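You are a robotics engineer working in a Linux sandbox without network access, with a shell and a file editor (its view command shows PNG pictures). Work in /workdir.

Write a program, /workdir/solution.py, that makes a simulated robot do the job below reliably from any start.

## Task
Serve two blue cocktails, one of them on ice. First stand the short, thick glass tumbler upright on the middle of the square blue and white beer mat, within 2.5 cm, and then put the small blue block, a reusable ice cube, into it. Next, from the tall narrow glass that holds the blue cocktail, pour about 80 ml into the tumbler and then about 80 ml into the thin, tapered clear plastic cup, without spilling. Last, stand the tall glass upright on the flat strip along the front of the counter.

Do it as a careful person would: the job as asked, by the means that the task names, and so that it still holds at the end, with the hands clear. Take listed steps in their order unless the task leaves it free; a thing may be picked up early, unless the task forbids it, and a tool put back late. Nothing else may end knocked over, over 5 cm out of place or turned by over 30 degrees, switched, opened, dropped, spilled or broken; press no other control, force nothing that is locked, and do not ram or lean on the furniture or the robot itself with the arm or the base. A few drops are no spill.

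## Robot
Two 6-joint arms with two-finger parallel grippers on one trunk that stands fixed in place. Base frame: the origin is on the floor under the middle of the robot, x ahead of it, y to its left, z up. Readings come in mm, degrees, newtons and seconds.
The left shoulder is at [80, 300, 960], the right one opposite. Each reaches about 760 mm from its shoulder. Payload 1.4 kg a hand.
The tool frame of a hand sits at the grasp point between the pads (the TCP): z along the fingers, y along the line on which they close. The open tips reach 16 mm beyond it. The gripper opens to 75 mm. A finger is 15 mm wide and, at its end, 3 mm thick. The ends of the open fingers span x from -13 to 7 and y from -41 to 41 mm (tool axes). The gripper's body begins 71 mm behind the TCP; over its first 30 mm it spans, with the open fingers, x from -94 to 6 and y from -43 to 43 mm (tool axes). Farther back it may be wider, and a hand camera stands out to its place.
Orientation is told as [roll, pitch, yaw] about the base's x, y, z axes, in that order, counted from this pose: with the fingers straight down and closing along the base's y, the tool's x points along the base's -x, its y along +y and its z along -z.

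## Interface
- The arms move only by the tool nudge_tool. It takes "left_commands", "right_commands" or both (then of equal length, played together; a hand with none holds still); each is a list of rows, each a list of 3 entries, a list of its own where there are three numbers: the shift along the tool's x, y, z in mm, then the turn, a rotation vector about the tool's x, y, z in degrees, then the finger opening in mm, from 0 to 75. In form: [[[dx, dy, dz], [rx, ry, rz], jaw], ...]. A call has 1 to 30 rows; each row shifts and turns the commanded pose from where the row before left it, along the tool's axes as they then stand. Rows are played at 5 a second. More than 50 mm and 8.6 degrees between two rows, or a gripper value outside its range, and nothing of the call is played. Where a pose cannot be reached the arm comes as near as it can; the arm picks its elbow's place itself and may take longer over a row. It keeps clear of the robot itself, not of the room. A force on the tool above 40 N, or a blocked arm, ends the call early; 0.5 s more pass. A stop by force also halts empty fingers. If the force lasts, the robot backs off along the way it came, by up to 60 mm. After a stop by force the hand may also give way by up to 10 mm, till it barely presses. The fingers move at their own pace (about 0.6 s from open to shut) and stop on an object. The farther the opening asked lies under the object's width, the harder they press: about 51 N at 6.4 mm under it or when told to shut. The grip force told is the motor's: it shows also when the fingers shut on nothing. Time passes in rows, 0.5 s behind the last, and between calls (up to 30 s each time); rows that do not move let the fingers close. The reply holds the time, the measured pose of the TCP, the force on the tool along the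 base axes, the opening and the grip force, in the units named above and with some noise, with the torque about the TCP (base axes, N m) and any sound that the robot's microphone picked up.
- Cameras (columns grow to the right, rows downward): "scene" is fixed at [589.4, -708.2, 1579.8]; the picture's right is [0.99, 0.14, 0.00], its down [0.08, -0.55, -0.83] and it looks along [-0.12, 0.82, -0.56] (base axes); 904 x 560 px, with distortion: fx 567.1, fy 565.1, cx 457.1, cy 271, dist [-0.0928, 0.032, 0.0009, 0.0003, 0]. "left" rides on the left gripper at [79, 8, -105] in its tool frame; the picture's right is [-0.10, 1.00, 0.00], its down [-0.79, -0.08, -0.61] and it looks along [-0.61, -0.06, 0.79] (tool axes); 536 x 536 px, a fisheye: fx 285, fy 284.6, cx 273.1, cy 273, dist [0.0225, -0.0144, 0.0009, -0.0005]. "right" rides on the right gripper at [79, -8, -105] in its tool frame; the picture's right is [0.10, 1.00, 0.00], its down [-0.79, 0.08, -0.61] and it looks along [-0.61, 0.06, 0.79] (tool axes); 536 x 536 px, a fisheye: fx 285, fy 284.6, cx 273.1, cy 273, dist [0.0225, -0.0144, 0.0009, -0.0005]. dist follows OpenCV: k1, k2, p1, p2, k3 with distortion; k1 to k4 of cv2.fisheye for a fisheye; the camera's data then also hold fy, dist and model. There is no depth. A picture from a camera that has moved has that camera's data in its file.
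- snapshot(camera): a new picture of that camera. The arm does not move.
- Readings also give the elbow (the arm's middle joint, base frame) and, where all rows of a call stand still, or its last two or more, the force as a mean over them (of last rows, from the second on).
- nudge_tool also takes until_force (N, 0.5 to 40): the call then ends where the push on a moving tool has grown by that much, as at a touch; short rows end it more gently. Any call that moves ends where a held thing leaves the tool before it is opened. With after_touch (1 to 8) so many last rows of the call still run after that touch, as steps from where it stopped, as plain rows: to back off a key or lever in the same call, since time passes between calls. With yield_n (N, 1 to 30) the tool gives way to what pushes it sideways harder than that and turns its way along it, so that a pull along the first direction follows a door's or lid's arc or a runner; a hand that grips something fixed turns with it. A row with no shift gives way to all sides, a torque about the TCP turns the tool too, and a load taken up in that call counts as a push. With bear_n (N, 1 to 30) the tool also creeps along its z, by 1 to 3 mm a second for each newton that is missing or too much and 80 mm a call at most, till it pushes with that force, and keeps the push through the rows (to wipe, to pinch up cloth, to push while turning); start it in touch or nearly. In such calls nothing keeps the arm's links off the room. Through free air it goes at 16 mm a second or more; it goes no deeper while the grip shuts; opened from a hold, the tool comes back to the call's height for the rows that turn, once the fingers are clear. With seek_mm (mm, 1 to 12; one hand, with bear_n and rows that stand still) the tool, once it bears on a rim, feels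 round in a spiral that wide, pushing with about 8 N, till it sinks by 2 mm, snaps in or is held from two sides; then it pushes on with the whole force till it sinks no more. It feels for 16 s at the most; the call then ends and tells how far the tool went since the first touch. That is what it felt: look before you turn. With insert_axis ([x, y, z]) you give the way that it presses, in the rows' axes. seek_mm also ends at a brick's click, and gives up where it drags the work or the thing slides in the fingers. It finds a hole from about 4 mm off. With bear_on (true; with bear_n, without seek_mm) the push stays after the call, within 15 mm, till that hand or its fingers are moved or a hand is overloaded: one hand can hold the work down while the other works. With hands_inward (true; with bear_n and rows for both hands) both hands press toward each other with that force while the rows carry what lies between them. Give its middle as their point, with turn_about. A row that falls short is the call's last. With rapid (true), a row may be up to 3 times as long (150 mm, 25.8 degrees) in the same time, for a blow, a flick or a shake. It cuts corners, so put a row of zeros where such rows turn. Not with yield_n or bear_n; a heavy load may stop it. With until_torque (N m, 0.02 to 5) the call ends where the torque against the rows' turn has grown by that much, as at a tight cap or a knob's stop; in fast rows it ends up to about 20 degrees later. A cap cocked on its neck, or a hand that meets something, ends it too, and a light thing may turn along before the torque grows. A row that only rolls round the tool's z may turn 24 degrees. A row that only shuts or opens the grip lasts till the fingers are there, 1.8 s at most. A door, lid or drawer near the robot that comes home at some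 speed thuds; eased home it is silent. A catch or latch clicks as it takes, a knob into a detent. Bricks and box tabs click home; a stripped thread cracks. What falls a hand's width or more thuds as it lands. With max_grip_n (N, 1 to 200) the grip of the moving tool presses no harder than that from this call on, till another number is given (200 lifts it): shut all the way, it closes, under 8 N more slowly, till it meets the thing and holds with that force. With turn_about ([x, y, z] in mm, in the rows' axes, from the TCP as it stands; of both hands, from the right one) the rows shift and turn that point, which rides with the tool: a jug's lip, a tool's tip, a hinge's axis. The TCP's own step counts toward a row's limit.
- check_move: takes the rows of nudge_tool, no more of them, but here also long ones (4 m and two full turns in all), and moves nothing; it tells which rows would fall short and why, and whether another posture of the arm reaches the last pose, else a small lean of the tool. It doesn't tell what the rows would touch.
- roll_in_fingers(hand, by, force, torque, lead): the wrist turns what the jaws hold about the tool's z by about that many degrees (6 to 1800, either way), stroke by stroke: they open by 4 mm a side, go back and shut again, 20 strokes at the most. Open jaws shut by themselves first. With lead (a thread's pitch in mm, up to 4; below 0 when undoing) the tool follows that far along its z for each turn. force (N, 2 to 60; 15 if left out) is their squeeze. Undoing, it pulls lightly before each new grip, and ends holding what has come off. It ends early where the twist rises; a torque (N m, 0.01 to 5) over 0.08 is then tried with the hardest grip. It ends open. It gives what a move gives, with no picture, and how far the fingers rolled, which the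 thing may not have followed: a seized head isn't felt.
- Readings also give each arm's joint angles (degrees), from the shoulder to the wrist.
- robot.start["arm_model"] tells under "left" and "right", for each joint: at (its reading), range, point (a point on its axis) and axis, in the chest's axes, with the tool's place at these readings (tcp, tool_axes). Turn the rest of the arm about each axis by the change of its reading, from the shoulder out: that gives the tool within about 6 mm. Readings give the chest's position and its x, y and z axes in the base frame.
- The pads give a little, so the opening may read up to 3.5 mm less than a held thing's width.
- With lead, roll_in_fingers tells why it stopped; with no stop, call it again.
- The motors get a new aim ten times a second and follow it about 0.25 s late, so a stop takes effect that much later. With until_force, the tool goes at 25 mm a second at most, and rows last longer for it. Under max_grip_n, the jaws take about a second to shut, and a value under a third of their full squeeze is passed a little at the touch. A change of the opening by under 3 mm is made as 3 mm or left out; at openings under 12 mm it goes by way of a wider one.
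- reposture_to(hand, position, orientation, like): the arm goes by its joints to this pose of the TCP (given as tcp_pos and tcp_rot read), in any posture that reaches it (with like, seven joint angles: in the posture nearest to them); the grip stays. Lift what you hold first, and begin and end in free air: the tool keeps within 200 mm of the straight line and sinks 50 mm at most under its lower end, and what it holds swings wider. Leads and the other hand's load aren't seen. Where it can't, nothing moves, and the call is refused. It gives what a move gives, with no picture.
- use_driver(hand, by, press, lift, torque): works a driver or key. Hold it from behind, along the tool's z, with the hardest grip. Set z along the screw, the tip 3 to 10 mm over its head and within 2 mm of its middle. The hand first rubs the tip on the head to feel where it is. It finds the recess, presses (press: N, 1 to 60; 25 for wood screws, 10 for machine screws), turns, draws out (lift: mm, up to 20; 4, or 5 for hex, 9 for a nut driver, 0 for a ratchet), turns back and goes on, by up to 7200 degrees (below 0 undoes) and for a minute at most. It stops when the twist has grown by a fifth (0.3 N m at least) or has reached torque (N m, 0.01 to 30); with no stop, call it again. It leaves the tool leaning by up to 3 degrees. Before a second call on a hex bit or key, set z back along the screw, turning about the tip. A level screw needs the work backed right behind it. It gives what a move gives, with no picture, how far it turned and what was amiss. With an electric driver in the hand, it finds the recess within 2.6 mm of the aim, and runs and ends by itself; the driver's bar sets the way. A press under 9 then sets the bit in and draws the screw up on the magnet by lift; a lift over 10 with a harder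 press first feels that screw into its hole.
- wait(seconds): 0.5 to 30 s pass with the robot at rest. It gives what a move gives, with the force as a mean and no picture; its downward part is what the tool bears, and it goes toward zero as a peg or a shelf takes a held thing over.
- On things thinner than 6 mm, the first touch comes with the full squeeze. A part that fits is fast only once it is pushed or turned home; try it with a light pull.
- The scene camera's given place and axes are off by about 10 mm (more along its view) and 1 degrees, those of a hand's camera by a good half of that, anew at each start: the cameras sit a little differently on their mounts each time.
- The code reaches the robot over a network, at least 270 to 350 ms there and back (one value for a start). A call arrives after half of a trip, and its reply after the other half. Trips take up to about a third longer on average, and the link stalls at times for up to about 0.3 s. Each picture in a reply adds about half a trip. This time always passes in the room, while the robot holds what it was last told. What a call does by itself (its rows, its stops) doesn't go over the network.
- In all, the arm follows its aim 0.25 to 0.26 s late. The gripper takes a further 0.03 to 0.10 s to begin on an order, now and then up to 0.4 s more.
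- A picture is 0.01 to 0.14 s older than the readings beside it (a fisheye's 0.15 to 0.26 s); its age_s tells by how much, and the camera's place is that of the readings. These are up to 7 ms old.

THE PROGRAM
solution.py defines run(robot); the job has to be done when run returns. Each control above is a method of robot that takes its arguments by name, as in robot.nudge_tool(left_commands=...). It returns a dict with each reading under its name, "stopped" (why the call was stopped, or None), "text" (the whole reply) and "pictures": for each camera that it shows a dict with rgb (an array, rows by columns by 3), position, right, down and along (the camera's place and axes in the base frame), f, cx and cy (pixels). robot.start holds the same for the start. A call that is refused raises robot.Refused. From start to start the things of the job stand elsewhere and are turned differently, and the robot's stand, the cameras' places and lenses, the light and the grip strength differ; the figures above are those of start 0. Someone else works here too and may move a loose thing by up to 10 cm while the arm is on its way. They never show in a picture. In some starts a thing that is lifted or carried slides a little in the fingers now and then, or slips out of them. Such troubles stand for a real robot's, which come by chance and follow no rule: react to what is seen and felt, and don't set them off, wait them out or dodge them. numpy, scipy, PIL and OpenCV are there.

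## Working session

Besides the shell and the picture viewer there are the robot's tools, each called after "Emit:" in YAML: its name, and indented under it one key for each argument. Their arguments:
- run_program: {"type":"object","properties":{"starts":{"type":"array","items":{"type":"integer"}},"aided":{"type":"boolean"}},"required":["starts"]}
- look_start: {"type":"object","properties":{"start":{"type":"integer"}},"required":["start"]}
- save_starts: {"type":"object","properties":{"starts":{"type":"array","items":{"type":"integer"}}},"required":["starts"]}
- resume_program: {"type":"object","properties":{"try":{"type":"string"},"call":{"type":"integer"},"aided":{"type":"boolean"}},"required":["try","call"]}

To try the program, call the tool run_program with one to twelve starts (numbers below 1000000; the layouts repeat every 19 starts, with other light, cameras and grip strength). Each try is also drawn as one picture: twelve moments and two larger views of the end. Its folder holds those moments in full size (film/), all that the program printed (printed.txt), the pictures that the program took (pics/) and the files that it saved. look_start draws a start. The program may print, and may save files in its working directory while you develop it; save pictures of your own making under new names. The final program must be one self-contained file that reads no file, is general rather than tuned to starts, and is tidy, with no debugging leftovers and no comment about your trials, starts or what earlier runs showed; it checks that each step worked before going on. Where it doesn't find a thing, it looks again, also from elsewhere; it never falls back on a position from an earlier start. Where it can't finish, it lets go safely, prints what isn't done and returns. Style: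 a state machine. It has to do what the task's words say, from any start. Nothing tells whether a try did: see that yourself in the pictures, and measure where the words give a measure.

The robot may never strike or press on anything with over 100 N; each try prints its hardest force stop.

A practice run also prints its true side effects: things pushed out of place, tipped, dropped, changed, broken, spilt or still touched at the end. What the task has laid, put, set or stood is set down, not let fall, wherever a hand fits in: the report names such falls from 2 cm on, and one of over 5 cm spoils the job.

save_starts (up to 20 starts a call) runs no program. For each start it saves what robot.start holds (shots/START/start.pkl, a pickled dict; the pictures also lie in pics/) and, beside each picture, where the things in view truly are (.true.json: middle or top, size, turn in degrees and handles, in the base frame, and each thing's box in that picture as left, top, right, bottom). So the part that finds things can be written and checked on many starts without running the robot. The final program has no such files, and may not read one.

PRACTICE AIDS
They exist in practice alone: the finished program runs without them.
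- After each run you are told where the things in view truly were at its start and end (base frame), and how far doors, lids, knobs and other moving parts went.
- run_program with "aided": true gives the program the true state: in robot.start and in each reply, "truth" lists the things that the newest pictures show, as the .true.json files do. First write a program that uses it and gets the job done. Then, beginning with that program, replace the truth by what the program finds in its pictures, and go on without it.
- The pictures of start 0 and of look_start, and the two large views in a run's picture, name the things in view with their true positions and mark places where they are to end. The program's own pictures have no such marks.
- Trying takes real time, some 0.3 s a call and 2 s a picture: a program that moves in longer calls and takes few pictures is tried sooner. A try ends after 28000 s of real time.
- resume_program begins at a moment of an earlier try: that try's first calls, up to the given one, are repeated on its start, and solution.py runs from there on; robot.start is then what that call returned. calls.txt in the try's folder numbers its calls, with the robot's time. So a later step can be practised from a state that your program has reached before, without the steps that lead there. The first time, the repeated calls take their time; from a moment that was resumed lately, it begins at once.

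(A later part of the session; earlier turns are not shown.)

```bash
cd /workdir && cat dev/cam.py dev/e3.py; ls runs/004_start0 runs/004_start0/pics | head -80; cat runs/004_start0/printed.txt | head -60
```

```text
import numpy as np, cv2, json, pickle, glob, os
from kin import *
class Cam:
    def __init__(s,d):
        s.rgb=d.get('rgb'); s.p=np.array(d['position'],float)
        M=np.array([d['right'],d['down'],d['along']],float).T
        u,_,vt=np.linalg.svd(M); s.R=u@vt
        s.fx,s.fy,s.cx,s.cy=d['f'],d.get('fy',d['f']),d['cx'],d['cy']
        s.k=np.array(d['dist'],float); s.fish=d.get('model')=='fisheye'
    def pc(s,Q):
        Q=np.asarray(Q,float)
        x,y,z=Q[...,0],Q[...,1],Q[...,2]
        if s.fish:
            r=np.hypot(x,y)+1e-9; t=np.arctan2(r,z); t2=t*t; k=s.k
            g=t*(1+t2*(k[0]+t2*(k[1]+t2*(k[2]+t2*k[3]))))/r
            a,b=x*g,y*g
        else:
            z=np.maximum(z,1e-3); x=x/z;y=y/z; r2=x*x+y*y; k=s.k
            g=1+r2*(k[0]+r2*(k[1]+r2*k[4]))
            a=x*g+2*k[2]*x*y+k[3]*(r2+2*x*x); b=y*g+k[2]*(r2+2*y*y)+2*k[3]*x*y
        return np.stack([s.fx*a+s.cx,s.fy*b+s.cy],-1)
    def proj(s,P): return s.pc((np.asarray(P,float)-s.p)@s.R)
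    def rayc(s,uv):
        uv=np.asarray(uv,float); a=(uv[...,0]-s.cx)/s.fx; b=(uv[...,1]-s.cy)/s.fy; k=s.k
        if s.fish:
            td=np.hypot(a,b)+1e-12; t=td.copy()
            for _ in range(8):
                t2=t*t; t=td/(1+t2*(k[0]+t2*(k[1]+t2*(k[2]+t2*k[3]))))
            return np.stack([a/td*np.sin(t),b/td*np.sin(t),np.cos(t)],-1)
        x,y=a.copy(),b.copy()
        for _ in range(10):
            r2=x*x+y*y; g=1+r2*(k[0]+r2*(k[1]+r2*k[4]))
            x,y=(a-2*k[2]*x*y-k[3]*(r2+2*x*x))/g,(b-k[2]*(r2+2*y*y)-2*k[3]*x*y)/g
        v=np.stack([x,y,np.ones_like(x)],-1); return v/np.linalg.norm(v,axis=-1,keepdims=True)
    def ray(s,uv): return s.rayc(uv)@s.R.T
    def hit(s,uv,z):
        d=s.ray(uv); return s.p+d*((z-s.p[2])/d[...,2])[...,None]
def load(png):
    d=json.load(open(png[:-4]+'.json')); d['rgb']=cv2.imread(png)[:,:,::-1].copy(); return d
def runpics(run):
    log=pickle.load(open(run+'/log.pkl','rb'))
    fs=[f for f in sorted(glob.glob(run+'/pics/*.png'),key=lambda f:int(os.path.basename(f).split('_')[0])) if not os.path.basename(f).startswith('000_')]
    out=[]; last=log[0]; k=0
    for r in log[1:]:
        if 'left_tcp_pos' in r: last=r
        for c in r['pictures']:
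            out.append(dict(file=fs[k],cam=c,r=r,last=last,tag=r.get('tag'),truth={t['name']:t for t in r.get('truth',[])})); k+=1
    return log,out
def circ(c,r,n=60):
    a=np.linspace(0,2*np.pi,n); return np.c_[c[0]+r*np.cos(a),c[1]+r*np.sin(a),np.full(n,c[2])]
def seg(a,b,n=12): return np.linspace(a,b,n)
def curves(T):
    out=[]
    for n,t in T.items():
        if 'size' not in t or 'centre' not in t: continue
        c=np.array(t['centre']); sz=t['size']
        if n in('tumbler','tall glass','plastic cup'):
            out.append(circ([c[0],c[1],t['foot_top_z'][1]],sz[0]/2)); out.append(circ([c[0],c[1],t['foot_top_z'][0]],{'tumbler':35,'tall glass':30,'plastic cup':28}[n]))
        else:
            Rz=rv([0,0,np.radians(t['yaw'])]); h=np.array(sz)/2; c[2]=np.mean(t['foot_top_z'])
            K=[(-1,-1),(1,-1),(1,1),(-1,1)]
            for i in range(4):
                a,b=K[i],K[(i+1)%4]
                for z in(-1,1): out.append(seg(c+Rz@(h*[*a,z]),c+Rz@(h*[*b,z])))
                out.append(seg(c+Rz@(h*[*a,-1]),c+Rz@(h*[*a,1])))
    return out
def draw(cam,cs,S=2,col=(255,0,0),im=None):
    if im is None: im=cv2.resize(cam.rgb,None,fx=S,fy=S,interpolation=cv2.INTER_CUBIC)
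    for c in cs:
        Q=(c-cam.p)@cam.R
        if (Q[:,2]<0).any(): continue
        uv=(cam.proj(c)+0.5)*S-0.5
        cv2.polylines(im,[np.round(uv*16).astype(np.int32)],False,col,1,cv2.LINE_AA,4)
    return im
def save(ims,cols=2,out='/tmp/a.png',rot=True):
    ims=[i[::-1,::-1] if rot and i.shape[0]==i.shape[1] else i for i in ims]
    h=max(i.shape[0] for i in ims); w=max(i.shape[1] for i in ims); cols=min(cols,len(ims))
    W=np.zeros((h*((len(ims)+cols-1)//cols),w*cols,3),np.uint8)
    for k,i in enumerate(ims): W[(k//cols)*h:(k//cols)*h+i.shape[0],(k%cols)*w:(k%cols)*w+i.shape[1]]=i if i.ndim==3 else i[...,None]
    cv2.imwrite(out,W[:,:,::-1])
def run(robot):
    np.set_printoptions(suppress=True)
    st=robot.start; rec(st)
    T={t['name']:np.array(t.get('centre',[0,0,0])) for t in st['truth']}
    L=Hand(robot,'left'); R=Hand(robot,'right')
    R.go((R.p+[0,0,120],R.R),([330,-300,1100],ori(0,40)))
    L.go((L.p+[0,0,120],L.R),([330,300,1120],ori(0,40)),([560,60,1090],ori(-60,40)),([640,-20,1030],ori(-70,50)))
    g=T['tall glass']*[1,1,0]; az=11
    Rg=ori(az,60)
    R.go((g-fwd(az)*70+[0,0,985],Rg))
    R.go((g+fwd(az)*6+[0,0,985],Rg),step=10)
    snap(robot,'right','around')
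    R.jaw=0; R.go((R.p,R.R),(R.p,R.R))
    m,Rm=R.meas()
    off=m-(g+[0,0,900]); Rg=R.R.copy()
    R.go((R.p+[0,0,25],R.R),step=8)
    r=snap(robot,'right','held'); print(truth(r,'tall glass'))
    cup=T['plastic cup']*[1,1,0]
    t=fwd(az+90); ax=np.cross([0,0,1],t)
    def pose(th):
        Q=rv(ax*np.radians(th)); c=np.cos(np.radians(th))
        s=np.interp(th,[0,20,45],[-65,-45,-12])
        z=max(900+25+150*c,970+14+29*np.tan(np.radians(90-max(th,40))))
        lip=cup+t*s+[0,0,z]
        return lip+Q@(off-(t*32+[0,0,150])),Q@Rg
    p,Q=pose(0)
    R.go((p-fwd(az)*100,Q),(p,Q),step=12)
    snap(robot,'right','beside')
    R.go(*[pose(a) for a in range(5,51,5)],step=15,turn=5)
    r=snap(robot,'right','t50'); print(truth(r,'tall glass'))
    snap(robot,'left')
    cur=50
    for th in (56,60,64,68):
        R.go(*[pose(a) for a in np.arange(cur+1,th+.1,1)]); cur=th
        r=snap(robot,'left','flow'); print(truth(r,'tall glass'))
        rec(robot.wait(seconds=3))
    r=snap(robot,'right','t68'); print(truth(r,'tall glass'),truth(r,'plastic cup'))
    snap(robot,'left')
    R.go(*[pose(a) for a in range(64,-1,-4)],step=15,turn=5)
    r=snap(robot,'right','up'); print(truth(r,'tall glass'))
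    snap(robot,'left'); snap(robot,'scene')
runs/004_start0:
calls.txt
film
film.png
log.pkl
pics
printed.txt
solution.py

runs/004_start0/pics:
000_left.json
000_left.png
000_right.json
000_right.png
000_scene.json
000_scene.png
008_right.json
008_right.png
011_right.json
011_right.png
014_right.json
014_right.png
016_right.json
016_right.png
017_left.json
017_left.png
020_left.json
020_left.png
024_left.json
024_left.png
028_left.json
028_left.png
032_left.json
032_left.png
035_right.json
035_right.png
036_left.json
036_left.png
039_right.json
039_right.png
040_left.json
040_left.png
041_scene.json
041_scene.png
right t 3.1 cmd [ 330. -300. 1100.] [ -0. -40.   0.] err [-1.4  0.1  1.9] [0.1 0.5 0.1] F [-0.5, -0.4, 0.3] w 75.0
left t 10.3 cmd [ 640.  -20. 1030.] [  0. -50. -70.] err [-94.1 106.2  44.5] [ 6.9  3.8 16.7] F [0.4, -0.3, 0.2] w 75.0
right t 13.3 cmd [ 529.3 -208.4  985. ] [  0. -60.  11.] err [-1. -3.  2.] [ 0.3  0.2 -0.5] F [-1.4, -0.8, 2.6] w 75.0
right t 15.8 cmd [ 603.9 -193.9  985. ] [  0. -60.  11.] err [-1.2 -2.8  1.6] [ 0.4 -0.4 -0.4] F [-4.8, -1.2, -1.6] w 75.0
right t 17.9 cmd [ 603.9 -193.9  985. ] [  0. -60.  11.] err [-1.6 -1.   1.7] [ 0.2 -0.5 -0.1] F [-3.4, -0.7, 0.4] w 61.2
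right t 19.6 cmd [ 603.9 -193.9 1010. ] [  0. -60.  11.] err [ -9.4  -2.1 -21. ] [-0.5  3.6 -0. ] F [-4.9, -1.6, -4.2] w 61.2
{'name': 'tall glass', 'centre': [590.0, -199.0, 976.0], 'size': [64.0, 62.0, 150.0], 'yaw': -96.0, 'tilt': 3, 'foot_top_z': [899.0, 1053.0]}
right t 25.0 cmd [ 722.8 -300.1 1011.7] [  0. -60.  11.] err [ -8.5  -3.7 -22.4] [ 0.   4.5 -0.2] F [-18.3, -0.3, -5.8] w 61.2
right t 29.3 cmd [ 719.7 -284.2 1005.8] [-67.2 -33.8  64. ] err [ -2.9  -7.7 -17. ] [ 0.9  2.7 -0.9] F [6.5, -0.2, 1.4] w 61.2
{'name': 'tall glass', 'centre': [715.0, -303.0, 979.0], 'size': [64.0, 62.0, 150.0], 'yaw': -101.0, 'tilt': 49, 'foot_top_z': [900.0, 1057.0]}
right t 32.6 cmd [ 720.  -285.4 1000.6] [-71.4 -29.   66.1] err [ -4.4 -12.8 -10.3] [ 0.1  2.3 -1.8] F [-2.6, -2.5, -0.9] w 61.0
{'name': 'tall glass', 'centre': [714.0, -310.0, 982.0], 'size': [64.0, 62.0, 150.0], 'yaw': -105.0, 'tilt': 56, 'foot_top_z': [907.0, 1056.0]}
right t 38.8 cmd [ 720.  -285.8  997.4] [-73.9 -25.7  67.3] err [-4.  -6.4 -4.4] [ 0.9  1.9 -1.1] F [-4.7, -1.8, 2.0] w 61.0
{'name': 'tall glass', 'centre': [715.0, -304.0, 986.0], 'size': [64.0, 62.0, 150.0], 'yaw': -107.0, 'tilt': 59, 'foot_top_z': [913.0, 1058.0]}
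right t 45.0 cmd [ 720.  -285.9  999.8] [-76.3 -22.3  68.3] err [-3.4 -2.2 -3.8] [ 1.2  1.8 -0.2] F [0.4, -0.4, 3.6] w 60.6
{'name': 'tall glass', 'centre': [715.0, -300.0, 989.0], 'size': [64.0, 62.0, 150.0], 'yaw': -105.0, 'tilt': 64, 'foot_top_z': [922.0, 1056.0]}
right t 51.1 cmd [ 720.  -285.6 1002.3] [-78.6 -18.9  69.1] err [-3.4 -1.9 -3.3] [ 1.3  1.9 -0.3] F [-3.0, -2.2, 1.6] w 60.6
{'name': 'tall glass', 'centre': [716.0, -300.0, 993.0], 'size': [64.0, 62.0, 150.0], 'yaw': -109.0, 'tilt': 68, 'foot_top_z': [929.0, 1056.0]}
{'name': 'tall glass', 'centre': [716.0, -300.0, 992.0], 'size': [64.0, 62.0, 150.0], 'yaw': -108.0, 'tilt': 68, 'foot_top_z': [929.0, 1055.0]} {'name': 'plastic cup', 'centre': [703.0, -208.0, 939.0], 'size': [82.0, 80.0, 75.0], 'yaw': -82.0, 'tilt': 16, 'foot_top_z': [887.0, 991.0]}
right t 61.1 cmd [ 722.8 -300.1 1011.7] [  0. -60.  11.] err [ -8.   -2.8 -20.4] [-0.9  3.9 -0.5] F [-14.9, 2.2, -7.3] w 60.6
{'name': 'tall glass', 'centre': [710.0, -306.0, 977.0], 'size': [64.0, 62.0, 150.0], 'yaw': -91.0, 'tilt': 4, 'foot_top_z': [899.0, 1055.0]}
```

View /workdir/start0/pics/000_scene.png

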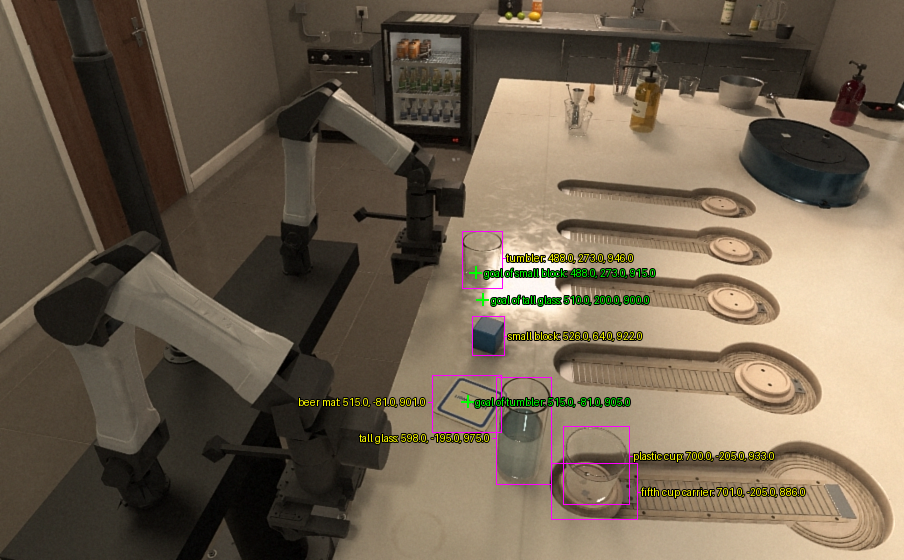

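```bash
cd /workdir && python3 dev/mont.py 3 1 runs/004_start0/pics/008_right.png runs/004_start0/pics/011_right.png runs/004_start0/pics/014_right.png runs/004_start0/pics/016_right.png runs/004_start0/pics/035_right.png runs/004_start0/pics/039_right.png; cat shots/0/pics/000_scene.true.json | head -c 3000
```

```text
{"time_s": 0.0, "things": [{"name": "tumbler", "centre": [488.0, 273.0, 946.0], "size": [80.0, 78.0, 92.0], "yaw": -110.0, "tilt": 0, "foot_top_z": [900.0, 992.0], "box": [462, 231, 502, 288]}, {"name": "beer mat", "centre": [515.0, -81.0, 901.0], "size": [94.0, 94.0, 2.0], "yaw": 162.0, "tilt": 0, "foot_top_z": [900.0, 902.0], "box": [432, 375, 501, 432]}, {"name": "small block", "centre": [526.0, 64.0, 922.0], "size": [45.0, 45.0, 45.0], "yaw": 73.0, "tilt": 0, "foot_top_z": [900.0, 945.0], "box": [472, 316, 504, 355]}, {"name": "tall glass", "centre": [598.0, -195.0, 975.0], "size": [64.0, 62.0, 150.0], "yaw": -97.0, "tilt": 0, "foot_top_z": [900.0, 1050.0], "box": [496, 377, 551, 484]}, {"name": "plastic cup", "centre": [700.0, -205.0, 933.0], "size": [82.0, 80.0, 75.0], "yaw": -90.0, "tilt": 0, "foot_top_z": [895.0, 970.0], "box": [563, 426, 629, 504]}, {"name": "counter front strip", "top": [510.0, 200.0, 900.0], "size": [1900.0, 240.0], "yaw": -90.0}, {"name": "third lane key", "centre": [403.0, 286.0, 775.0], "handles": [[398.0, 286.0, 775.0]], "moves": "slides", "axis": [1.0, 0.0, 0.0], "now": -0.0, "shut_open": [0.0, 5.0]}, {"name": "fifth lane key", "centre": [403.0, -205.0, 775.0], "handles": [[398.0, -205.0, 775.0]], "moves": "slides", "axis": [1.0, 0.0, 0.0], "now": -0.0, "shut_open": [0.0, 5.0]}, {"name": "sixth lane key", "centre": [403.0, -448.0, 775.0], "handles": [[398.0, -448.0, 775.0]], "moves": "slides", "axis": [1.0, 0.0, 0.0], "now":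 -0.0, "shut_open": [0.0, 5.0]}, {"name": "second lane key", "centre": [403.0, 521.0, 775.0], "handles": [[398.0, 521.0, 775.0]], "moves": "slides", "axis": [1.0, 0.0, 0.0], "now": -0.0, "shut_open": [0.0, 5.0]}, {"name": "fourth lane key", "centre": [403.0, 43.0, 775.0], "handles": [[398.0, 43.0, 775.0]], "moves": "slides", "axis": [1.0, 0.0, 0.0], "now": -0.0, "shut_open": [0.0, 5.0]}, {"name": "fifth cup carrier", "centre": [701.0, -205.0, 886.0], "moves": "slides", "axis": [-1.0, -0.1, 0.0], "now": 334.8, "shut_open": [0.0, 335.0], "box": [551, 463, 637, 519]}]}
```

View /tmp/a.png

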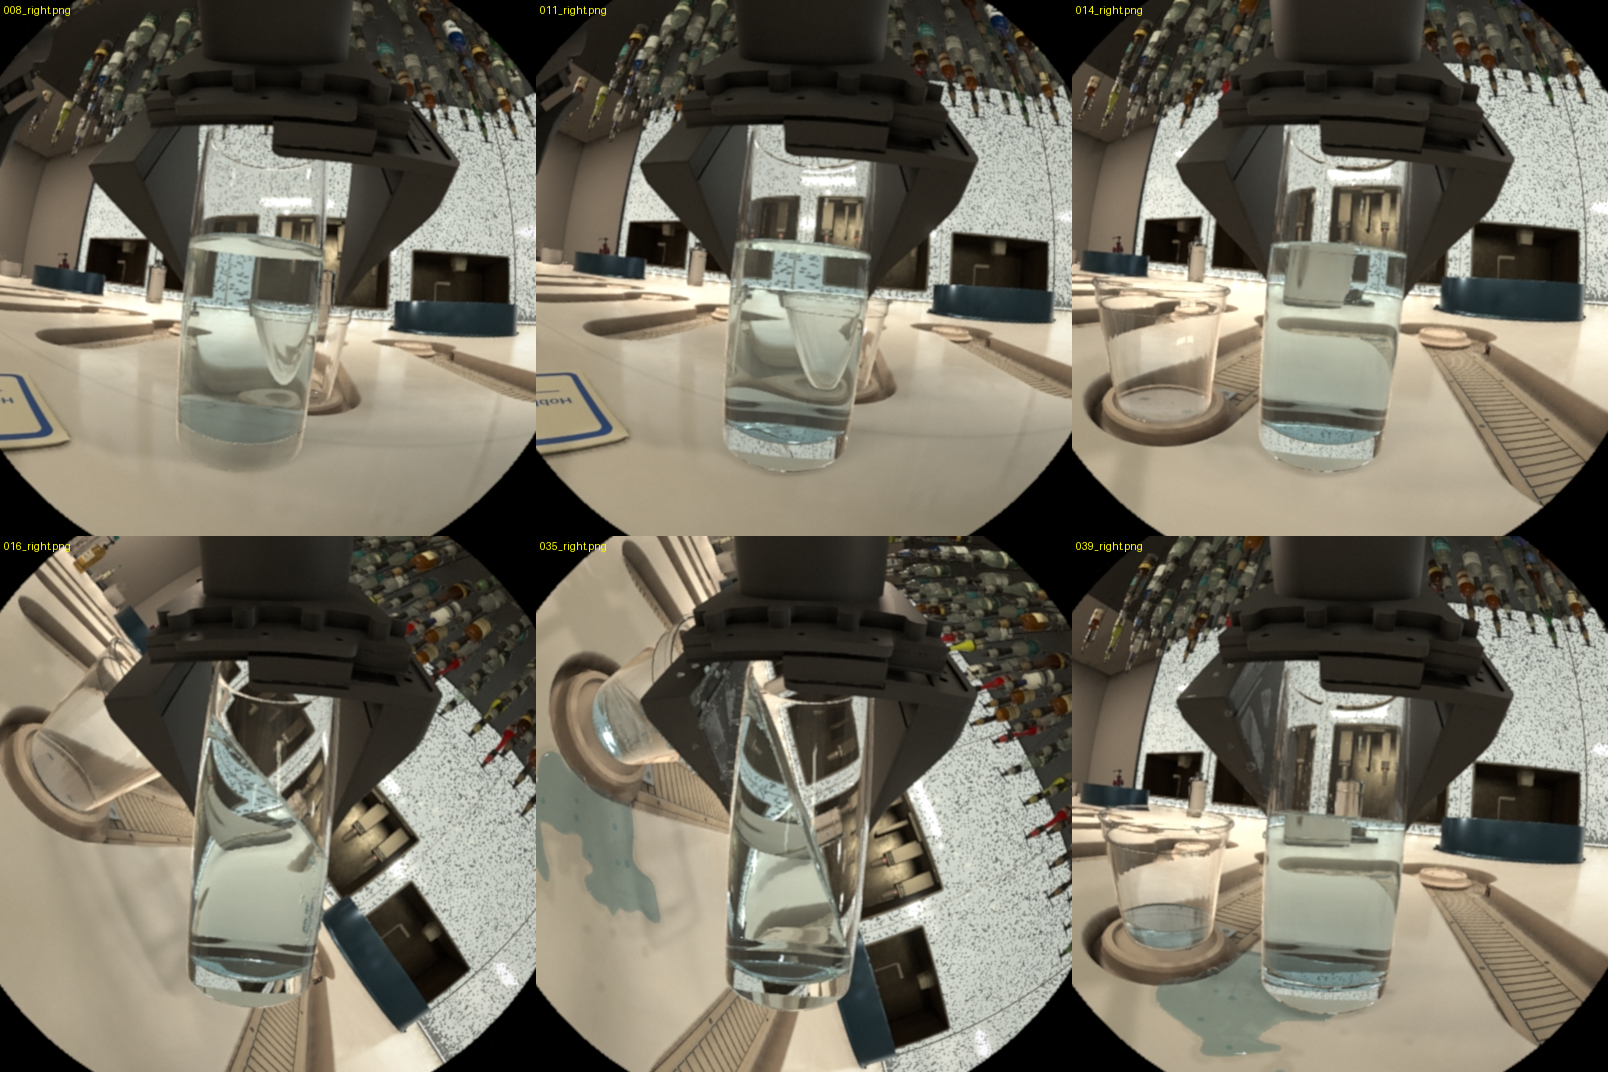

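View /workdir/runs/004_start0/film.png

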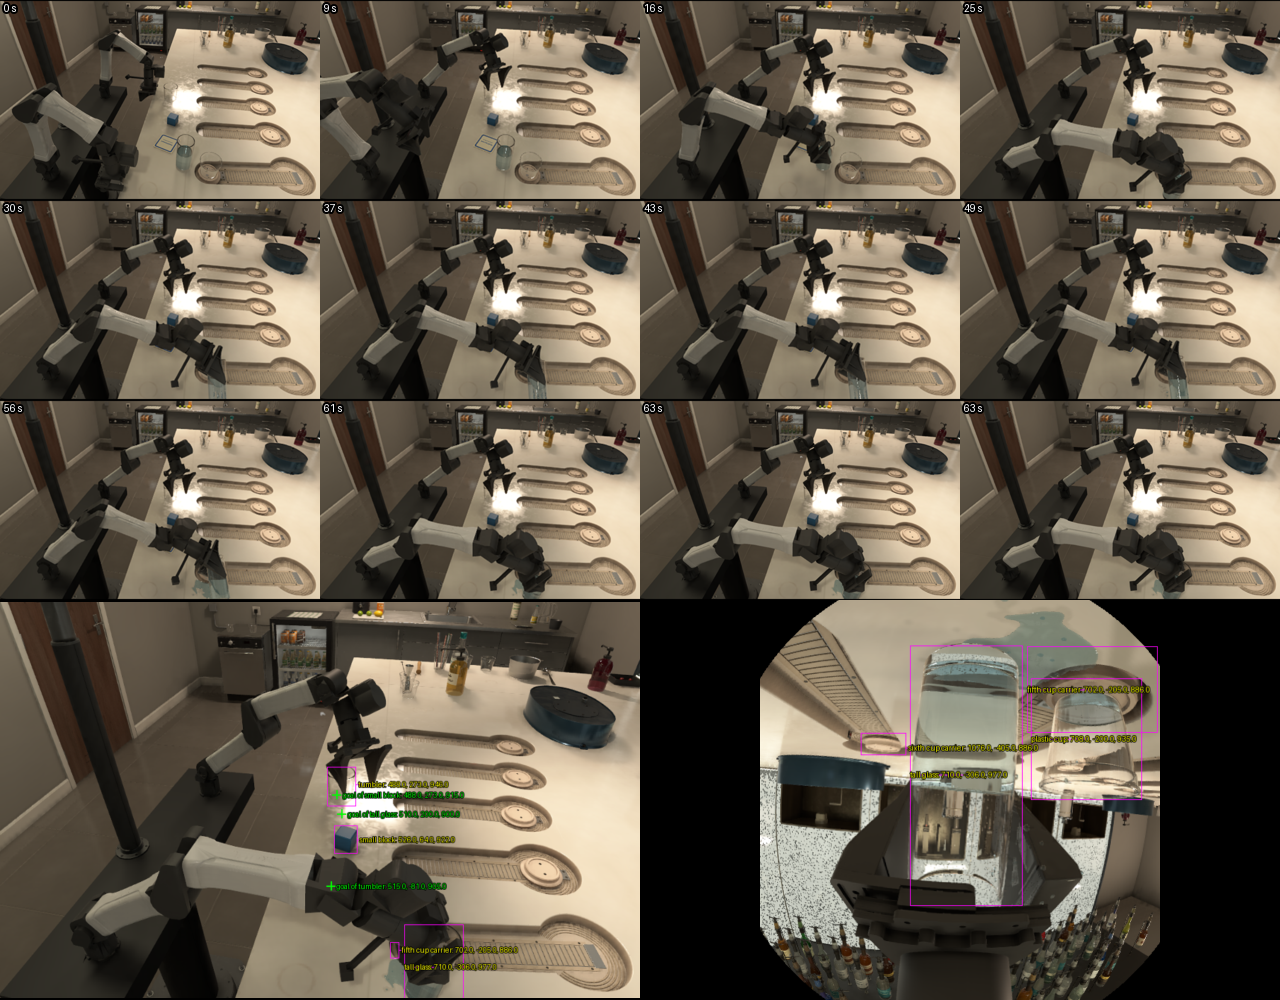

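```bash
cd /workdir && cat dev/tscene.py dev/tcup.py dev/bundle.py; cd dev; python3 - <<'E'
from truepose import *
m=module()
d,T=shot(0)
a=m.Arm(d['arm_model']['right'],np.array(d['chest position']),-1)
print(a.base,a.links,a.wrist,a.limits,a.zero)
log=pickle.load(open('/workdir/runs/004_start0/log.pkl','rb'))
for r in log[1:]:
    if 'reach' in r['text'] : print(r['text']); print([k for k in r]); break
E
```

```text
import sys; sys.path.insert(0,'dev')
from truepose import *
m=module()
REG=((320,-650),(830,650))
for s in shots()[:45]:
    d,T=shot(s); v=m.View(d['pictures']['scene']); out='%3d'%s
    for n in ('tumbler','glass','mat','cube'):
        t0=time.time(); F=m.find(v,m.SHAPES[n],REG); dt=time.time()-t0; tp=tplace(T[NM[n]])
        good=[f for f in F if np.hypot(*(f.place-tp)[:2])<55]; bad=[f for f in F if np.hypot(*(f.place-tp)[:2])>=55]
        out+=' | %s %.2f/%.2f'%(n[:3],good[0].score if good else 0,bad[0].score if bad else 0)
        if good: e=good[0].place-tp; out+=' %3.0f %3.0f %3.0f'%tuple(e[:3])+(' %3.0f'%((e[3]+45)%90-45) if n in('mat','cube') else '')
        out+=' %.1fs'%dt
    print(out)
import sys; sys.path.insert(0,'dev')
from truepose import *
m=module()
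REG=((320,-650),(830,650))
for s in shots():
    d,T=shot(s); sc=m.SceneCamera(None); M=m.Map([sc]); v=sc.look(d['pictures']['scene']); out='%3d'%s
    for n,lw in (('mat',60),('cube',50),('glass',35),('tumbler',35)):
        F=m.find(v,m.SHAPES[n],REG,[0],lw); tp=tplace(T[NM[n]])
        if F and F[0].score>.55:
            pl=M.absorb(v,n,F[0]); out+=' | %s %.2f %3.0f %3.0f %3.0f'%(n[:3],F[0].score,*(pl-tp)[:3])
            if n in('glass','tumbler'):
                px=drawn(m,m.SHAPES[n],v,pl)[1]; cv2.polylines(v.usable,[px.round().astype(np.int32)],True,0,5)
        else: out+=' | %s none            '%n[:3]
    t0=time.time(); C=m.CUP.candidates(v,np.array(REG,float),np.array([895.]),8); dt=time.time()-t0; tp=tplace(T['plastic cup'])
    scs=m.CUP.scores(v,np.array(C)); F=[m.fit(v,m.CUP,c,(2,1.5,1)) for c in C]
    good=[k for k,c in enumerate(C) if np.hypot(*(c-tp-np.r_[M.places['mat'][:2]-tplace(T['beer mat'])[:2],0,0])[:2])<22]; bad=[k for k in range(len(C)) if k not in good]
    out+=' || rank %s search %.2f/%.2f fit %.2f/%.2f'%(good[:1],scs[good[0]] if good else 0,scs[bad].max() if bad else 0,F[good[0]].score if good else 0,max([F[k].score for k in bad]+[0]))
    if good: out+=' %3.0f %3.0f %3.0f'%tuple((F[good[0]].place-tp)[:3])
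    print(out,'%.1fs'%dt)
import sys; sys.path.insert(0,'dev')
from truepose import *
from scipy.optimize import least_squares
m=module()
log,P=views(m,'runs/007_start12',('right',)); P=P[1:]
T=P[0]['T']; A=P[0]['arm']; mount=P[0]['mount']
pl={n:tplace(T[NM[n]]) for n in('mat','cube')}
OBS=[]
for p in P:
    v=p['v']; t,R=v.read_pose
    x,sc,pts,_=truepose(m,v,t,T,names=('mat','cube'),maxd=520)
    o={}
    for n in pl:
        s=m.SHAPES[n]
        if not v.sees(v.project(pl[n][:3])): continue
        place,tilt,sc=m.fit(v,s,pl[n],(6,4,2,2),3,10)
        fr=m.turn(tilt)@m.turn([0,0,place[3]]); hub=s.height*m.UP
        eye=(v.position-place[:3]-hub)@fr+hub
        loc,tan=s.outline(eye); W=(loc-hub)@fr.T+hub+place[:3]
        px=v.project(W); nn=m.across(v.project(W+.1*tan@fr.T)-px)
        off,w=m.trace(v,s.channel,px,nn,1.5,m.line_reach(v,s,place) if s.line_width else 0,s.contrast)
        w=w*(np.abs(off)<1)
        if sc>.6: o[n]=(eye,px+off[:,None]*nn,nn,w)
    OBS.append((v,A.posture(t,R)[0],o))
def res(z,sig=(1.5,.4),parts=False):
    dq=z[:6]; m.MAT.frame=z[6]; m.CUBE.rounding=z[7]; bias=z[8]; d={'mat':np.r_[z[9:11],0,z[11]],'cube':np.r_[z[12:14],0,z[14]]}
    E=z[15:].reshape(-1,6); r=[]
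    for (v,q,o),e in zip(OBS,E):
        t,R=A.pose(q+dq); t=t+e[:3]; R=m.turn(e[3:])@R
        v.position=t+R@mount[0]; v.axes=R@mount[1]
        for n,(eye,tg,nn,w) in o.items():
            p=pl[n]+d[n]; W=m.SHAPES[n].outline(eye)[0]@m.turn([0,0,p[3]]).T+p[:3]
            r.append((m.dot(v.project(W)-tg,nn)+(bias if n=='cube' else 0))*w)
    r=np.concatenate(r)
    if parts: return r,E
    return np.r_[r/.6,(E/np.repeat(sig,3)).ravel(),z[9:15]/.3]
z=np.r_[np.zeros(6),39.9,1.8,0,np.zeros(6+6*len(OBS))]
z=least_squares(res,z,max_nfev=8).x
r,E=res(z,parts=True); print('dq',z[:6],'frame,round,bias',z[6:9],z[9:15],'rms',r.std())
for e,(v,q,o) in zip(E,OBS): print(e,q.round(0),list(o))
[  59.9 -300.   960.1] [ 20.   263.96 252.18  74.01] [ -43.95   -0.01 -166.28] [[-148.  173.]
 [ -88.  118.]
 [   2.  175.]
 [ -88.   88.]
 [   2.  178.]
 [-118.  118.]] [ -0.    -0.01  13.77 -13.76  90.    -0.  ]
time: 9.0
left_tcp_pos: [525.1, 98.7, 1097.0]
left_tcp_rot: [0.8, -40.7, -51.3]
left_contact_force: [-4.1, 1.6, -2.2]
left_torque: [-0.02, -0.05, 0.05]
left_grip_width: 75.0
left_gripper_force: 0.1
left_joint angles: [19.1, 43.4, 0.0, 21.1, 79.1, 70.4, -25.4]
left_elbow: [250.0, 233.8, 1151.9]
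left hand out of reach, approached as far as the arm can: row 25 (row 25: the arm can't take that pose from this posture; short by 25.0 mm and 4.0 degrees)
right_tcp_pos: [328.7, -299.8, 1101.8]
right_tcp_rot: [0.1, -39.5, 0.0]
right_contact_force: [0.2, -0.8, 0.8]
right_torque: [0.0, 0.04, 0.0]
right_grip_width: 75.0
right_gripper_force: 0.0
right_joint angles: [0.0, -21.6, 0.0, 99.6, 62.6, 89.9, 0.0]
right_elbow: [-17.0, -300.0, 1205.1]
left joints allow a turn about the tool's z of: [90.0, 0.0]
chest position: [-0.1, -0.0, 960.1]
chest axes: [[1.0, 0.0, 0.0], [0.0, 1.0, 0.0], [0.0, 0.0, 1.0]]
['stopped', 'text', 'time', 'left_tcp_pos', 'left_tcp_rot', 'left_contact_force', 'left_torque', 'left_grip_width', 'left_gripper_force', 'left_joint angles', 'left_elbow', 'left hand out of reach, approached as far as the arm can', 'right_tcp_pos', 'right_tcp_rot', 'right_contact_force', 'right_torque', 'right_grip_width', 'right_gripper_force', 'right_joint angles', 'right_elbow', "left joints allow a turn about the tool's z of", 'chest position', 'chest axes', 'truth', 'pictures']
```

```bash
cd /workdir && python3 - <<'E'
import re
p='src/b_view.py'; s=open(p).read()
s=s.replace('''    def pixel_size(self, point):''','''    def hide(self, pixels, margin=4):
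        """Marks the convex hull of some pixels as not to be used."""
        hull = cv2.convexHull(np.rint(np.clip(pixels, -2000, 2000)).astype(np.int32))
        cv2.fillConvexPoly(self.usable, hull, 0)
        cv2.polylines(self.usable, [hull], True, 0, 2 * margin)

    def pixel_size(self, point):''')
open(p,'w').write(s)
E
cat > dev/thand.py <<'E'
import sys; sys.path.insert(0,'dev')
from truepose import *
m=module()
class Eye:
    noise=np.array([2.0,2.0,1.0,0.5])
    def __init__(s,arm,mount):
        s.arm,s.mount,s.offsets=arm,mount,np.zeros(6)
        q=arm.posture(np.array([500,-150,960.]),m.attitude(15,30))[0]
        J=np.stack([(arm.pose(q+.01*e)[0]-arm.pose(q)[0])/.01 for e in np.eye(6)],1)
        s.doubt=np.linalg.inv(np.diag(np.array([1.5,1.2,1.5,2.5,3,2.5])**-2)+J.T@J/8**2)
    def camera(s,view,off):
        p,a=s.arm.pose(s.arm.posture(*view.read_pose)[0]+off); return p+a@s.mount[0],a@s.mount[1]
    def correct(s,o): s.offsets=o
for run in sys.argv[1:]:
    log,P=views(m,'runs/'+run,('right',)); T=P[0]['T']
    d,_=shot(int(run.split('start')[1])); sc=m.SceneCamera(None); E=Eye(P[0]['arm'],P[0]['mount']); M=m.Map([sc,E]); v=sc.look(d['pictures']['scene'])
    for n,lw in (('mat',60),('cube',50),('glass',35),('tumbler',35)):
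        F=m.find(v,m.SHAPES[n],((320,-650),(830,650)),[0],lw); M.absorb(v,n,F[0])
    M.put('cup',tplace(T['plastic cup'])+[8,-8,0,0],15)
    print(run,{n:(M.places[n]-tplace(T[NM[n]]))[:2].round(0) for n in M.places})
    for p in P:
        v=p['v']; v.eye=E; v.position,v.axes=E.camera(v,E.offsets); out=p['tag'].ljust(9)
        t,R=E.arm.pose(E.arm.posture(*v.read_pose)[0]+E.offsets)
        F=m.both_fingers(m.FINGER,75)
        for part in (F[:len(F)//2],F[len(F)//2:],m.PALM): v.hide(v.project(t+part@R.T))
        for n in ('mat','cube','glass','tumbler','cup'):
            s=m.SHAPES[n]; pl=M.places[n]; top=pl[:3]+s.height*m.UP; dist=np.linalg.norm(top-v.position); el=np.degrees(np.arcsin((v.position-top)[2]/dist))
            if dist>500 or el<10 or v.sees(drawn(m,s,v,pl)[1]).mean()<.7: continue
            t0=time.time(); F=m.find(v,s,(pl[:2]-70,pl[:2]+70),[-16,0,16],35); dt=time.time()-t0; tp=tplace(T[NM[n]])
            good=[f for f in F if np.hypot(*(f.place-tp)[:2])<35]; bad=[f for f in F if np.hypot(*(f.place-tp)[:2])>=35]
            out+=' | %s d%3d e%2d %.2f/%.2f'%(n[:3],dist,el,good[0].score if good else 0,bad[0].score if bad else 0)
            if good and good[0].score>.5:
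                e=M.absorb(v,n,good[0])-tp; out+=' (%.0f %.0f %.0f)'%tuple(e[:3])
        print(out)
    print(E.offsets,{n:(M.places[n]-tplace(T[NM[n]]))[:2].round(0) for n in M.places})
E
time python3 dev/thand.py 007_start0 007_start12 007_start14
```

```text
007_start0 {'mat': array([5., 4.]), 'cube': array([8., 3.]), 'glass': array([5., 1.]), 'tumbler': array([11.,  4.]), 'cup': array([ 8., -8.])}
cal      
[0. 0. 0. 0. 0. 0.] {'mat': array([5., 4.]), 'cube': array([8., 3.]), 'glass': array([5., 1.]), 'tumbler': array([11.,  4.]), 'cup': array([ 8., -8.])}
007_start12 {'mat': array([24.,  8.]), 'cube': array([24.,  8.]), 'glass': array([19.,  6.]), 'tumbler': array([23.,  9.]), 'cup': array([ 8., -8.])}
cal       | mat d452 e27 0.83/0.00 (5 -6 1)
p15 r0    | mat d235 e45 1.00/0.00 (-8 5 0)
p30 r0    | mat d282 e43 1.00/0.00 (-6 1 1) | cub d270 e34 0.91/0.00 (-8 1 2) | gla d244 e10 0.53/0.00 (-7 -1 1)
p45 r0    | mat d297 e31 1.00/0.00 (-8 3 1) | cub d368 e17 0.96/0.00 (-9 4 1) | cup d410 e12 0.40/0.42
p60 r0    | mat d260 e25 0.91/0.00 (-8 1 1) | cub d274 e14 0.94/0.00 (-9 2 2)
p75 r0    | mat d210 e12 0.76/0.50 (-9 0 2)
p70 r35   | mat d242 e10 0.42/0.44
p60 r70   | mat d230 e36 1.00/0.00 (-8 -3 1)
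p50 r60   | mat d260 e42 1.00/0.00 (-8 -2 0) | cup d461 e13 0.61/0.61 (-2 -5 -0)
p45 r20   | mat d271 e42 1.00/0.00 (-8 -1 -1) | cub d231 e37 1.00/0.00 (-10 0 0)
p50 r-40  | mat d245 e29 0.99/0.00 (-9 -0 0)
p60 r-70  | mat d233 e37 1.00/0.00 (-9 -0 1) | cub d307 e18 0.91/0.00 (-9 1 1)
p70 r-30  | mat d189 e16 0.82/0.54 (-10 -0 2)
p45 r0    | mat d194 e33 1.00/0.00 (-10 2 -0) | cub d257 e14 0.85/0.00 (-12 3 1)
p20 r0    | mat d206 e50 1.00/0.00 (-11 -2 -1)
[-0.15 -0.15  0.54  2.79  0.63 -0.56] {'mat': array([-10.,  -1.]), 'cube': array([-11.,   0.]), 'glass': array([-10.,  -2.]), 'tumbler': array([-13.,  -0.]), 'cup': array([-3., -5.])}
007_start14 {'mat': array([ 3., 16.]), 'cube': array([ 1., 16.]), 'glass': array([ 4., 11.]), 'tumbler': array([ 1., 16.]), 'cup': array([ 8., -8.])}
cal      
[0. 0. 0. 0. 0. 0.] {'mat': array([ 3., 16.]), 'cube': array([ 1., 16.]), 'glass': array([ 4., 11.]), 'tumbler': array([ 1., 16.]), 'cup': array([ 8., -8.])}
real	0m6.331s
user	0m6.879s
sys	0m0.355s
```

```bash
cd /workdir && cat > dev/tfit.py <<'E'
import sys; sys.path.insert(0,'dev')
from truepose import *
from scipy.optimize import least_squares
m=module()
for run in sys.argv[1:]:
    log,P=views(m,'runs/'+run,('right',)); T=P[0]['T']; A=P[0]['arm']; D=[]
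    for p in P:
        v=p['v']; t,R=v.read_pose; A0=v.axes.copy()
        o=truepose(m,v,t,T,names=('mat','cube'),maxd=400)
        if o is None or o[1]<.7: continue
        x=o[0]; print(p['tag'].ljust(9),x,o[3],A.posture(t,R)[0].round(0)); D.append((A.posture(t,R)[0],t+x[:3],m.turn(x[3:])@R))
    for k in (6,9):
        def res(z):
            z=np.r_[z,np.zeros(9-k)]; r=[]
            for q,t,R in D:
                a,b=A.pose(q+z[:6]); r.append(np.r_[a+z[6:]-t,m.turn_vector(b@R.T)*4])
            return np.r_[np.ravel(r),z[:6]*.3,z[6:]*.1]
        z=least_squares(res,np.zeros(k)).x; print(z,res(z)[:-9].reshape(-1,6).std(0)/[1,1,1,4,4,4])
E
python3 dev/tfit.py 007_start12
```

```text
p15 r0    [ 2.03 -9.47 -3.21 -2.85  1.23 -0.55] 2 [35. 34. 56. 74. 89. -4.]
p30 r0    [-0.73 -7.92 -6.73 -2.31  1.54  0.11] 2 [ 33.  15.  74.  65. 106.  30.]
p45 r0    [-2.42 -3.93 -7.53 -1.64  2.75 -1.05] 2 [ 11.  -7. 106.  44.  64. -29.]
p60 r0    [  3.07  -7.79 -11.88  -2.78   1.77  -0.57] 2 [ 39. -14. 122.  17. 119.  18.]
p75 r0    [  6.56  -8.14 -13.09  -2.43   2.03  -0.66] 2 [ 43. -10. 140. -20. 129.  13.]
p60 r70   [  1.36  -2.79 -13.32  -2.42   2.67  -0.8 ] 1 [ 28. -18. 132.  10. 115.  86.]
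p50 r60   [  0.49  -5.18 -13.59  -2.01   2.12  -0.49] 2 [ 25.  -8. 110.  28.  99.  68.]
p45 r20   [  1.22 -10.56  -9.7   -2.43   1.5   -0.33] 2 [ 38.   8.  84.  47. 110.  41.]
p50 r-40  [  4.42 -10.11  -8.56  -3.22   1.28  -0.4 ] 2 [ 48.   1. 111.  25. 119. -12.]
p60 r-70  [  3.55  -6.16 -12.58  -2.89   2.27  -0.72] 2 [ 35. -18. 137.   1.  91. -70.]
p45 r0    [ 1.6  -8.42 -9.   -2.52  2.26 -1.08] 2 [ 26.   6. 103.  29.  71. -19.]
[-0.68  1.58 -0.83  2.19  0.7  -0.74] [1.7  1.9  2.3  0.3  0.37 0.34]
[-0.19 -0.5   0.31  3.14  1.04 -0.4   9.71  2.86 -4.17] [0.99 1.3  1.06 0.25 0.29 0.34]
```

```bash
cd /workdir/dev && python3 - <<'E'
from util import *
m=module()
ims=[];ims2=[]
for k in ('008','011','014','039'):
    v=m.View(load(f'/workdir/runs/004_start0/pics/{k}_right.png'))
    s=cv2.GaussianBlur(v.rgb,(0,0),.8)
    t=np.log((s[...,1]+s[...,2])/2+8)-np.log(s[...,0]+8)
    c=(slice(40,430),slice(185,380))
    ims.append(cv2.resize(v.rgb[c].astype(np.uint8),None,fx=2,fy=2,interpolation=cv2.INTER_CUBIC)[::-1,::-1])
    ims2.append(cv2.resize(np.clip(128+t[c]*500,0,255).astype(np.uint8),None,fx=2,fy=2,interpolation=cv2.INTER_CUBIC)[::-1,::-1])
save(ims+ims2,4,rot=False)
E
```

```text
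(no output)
```

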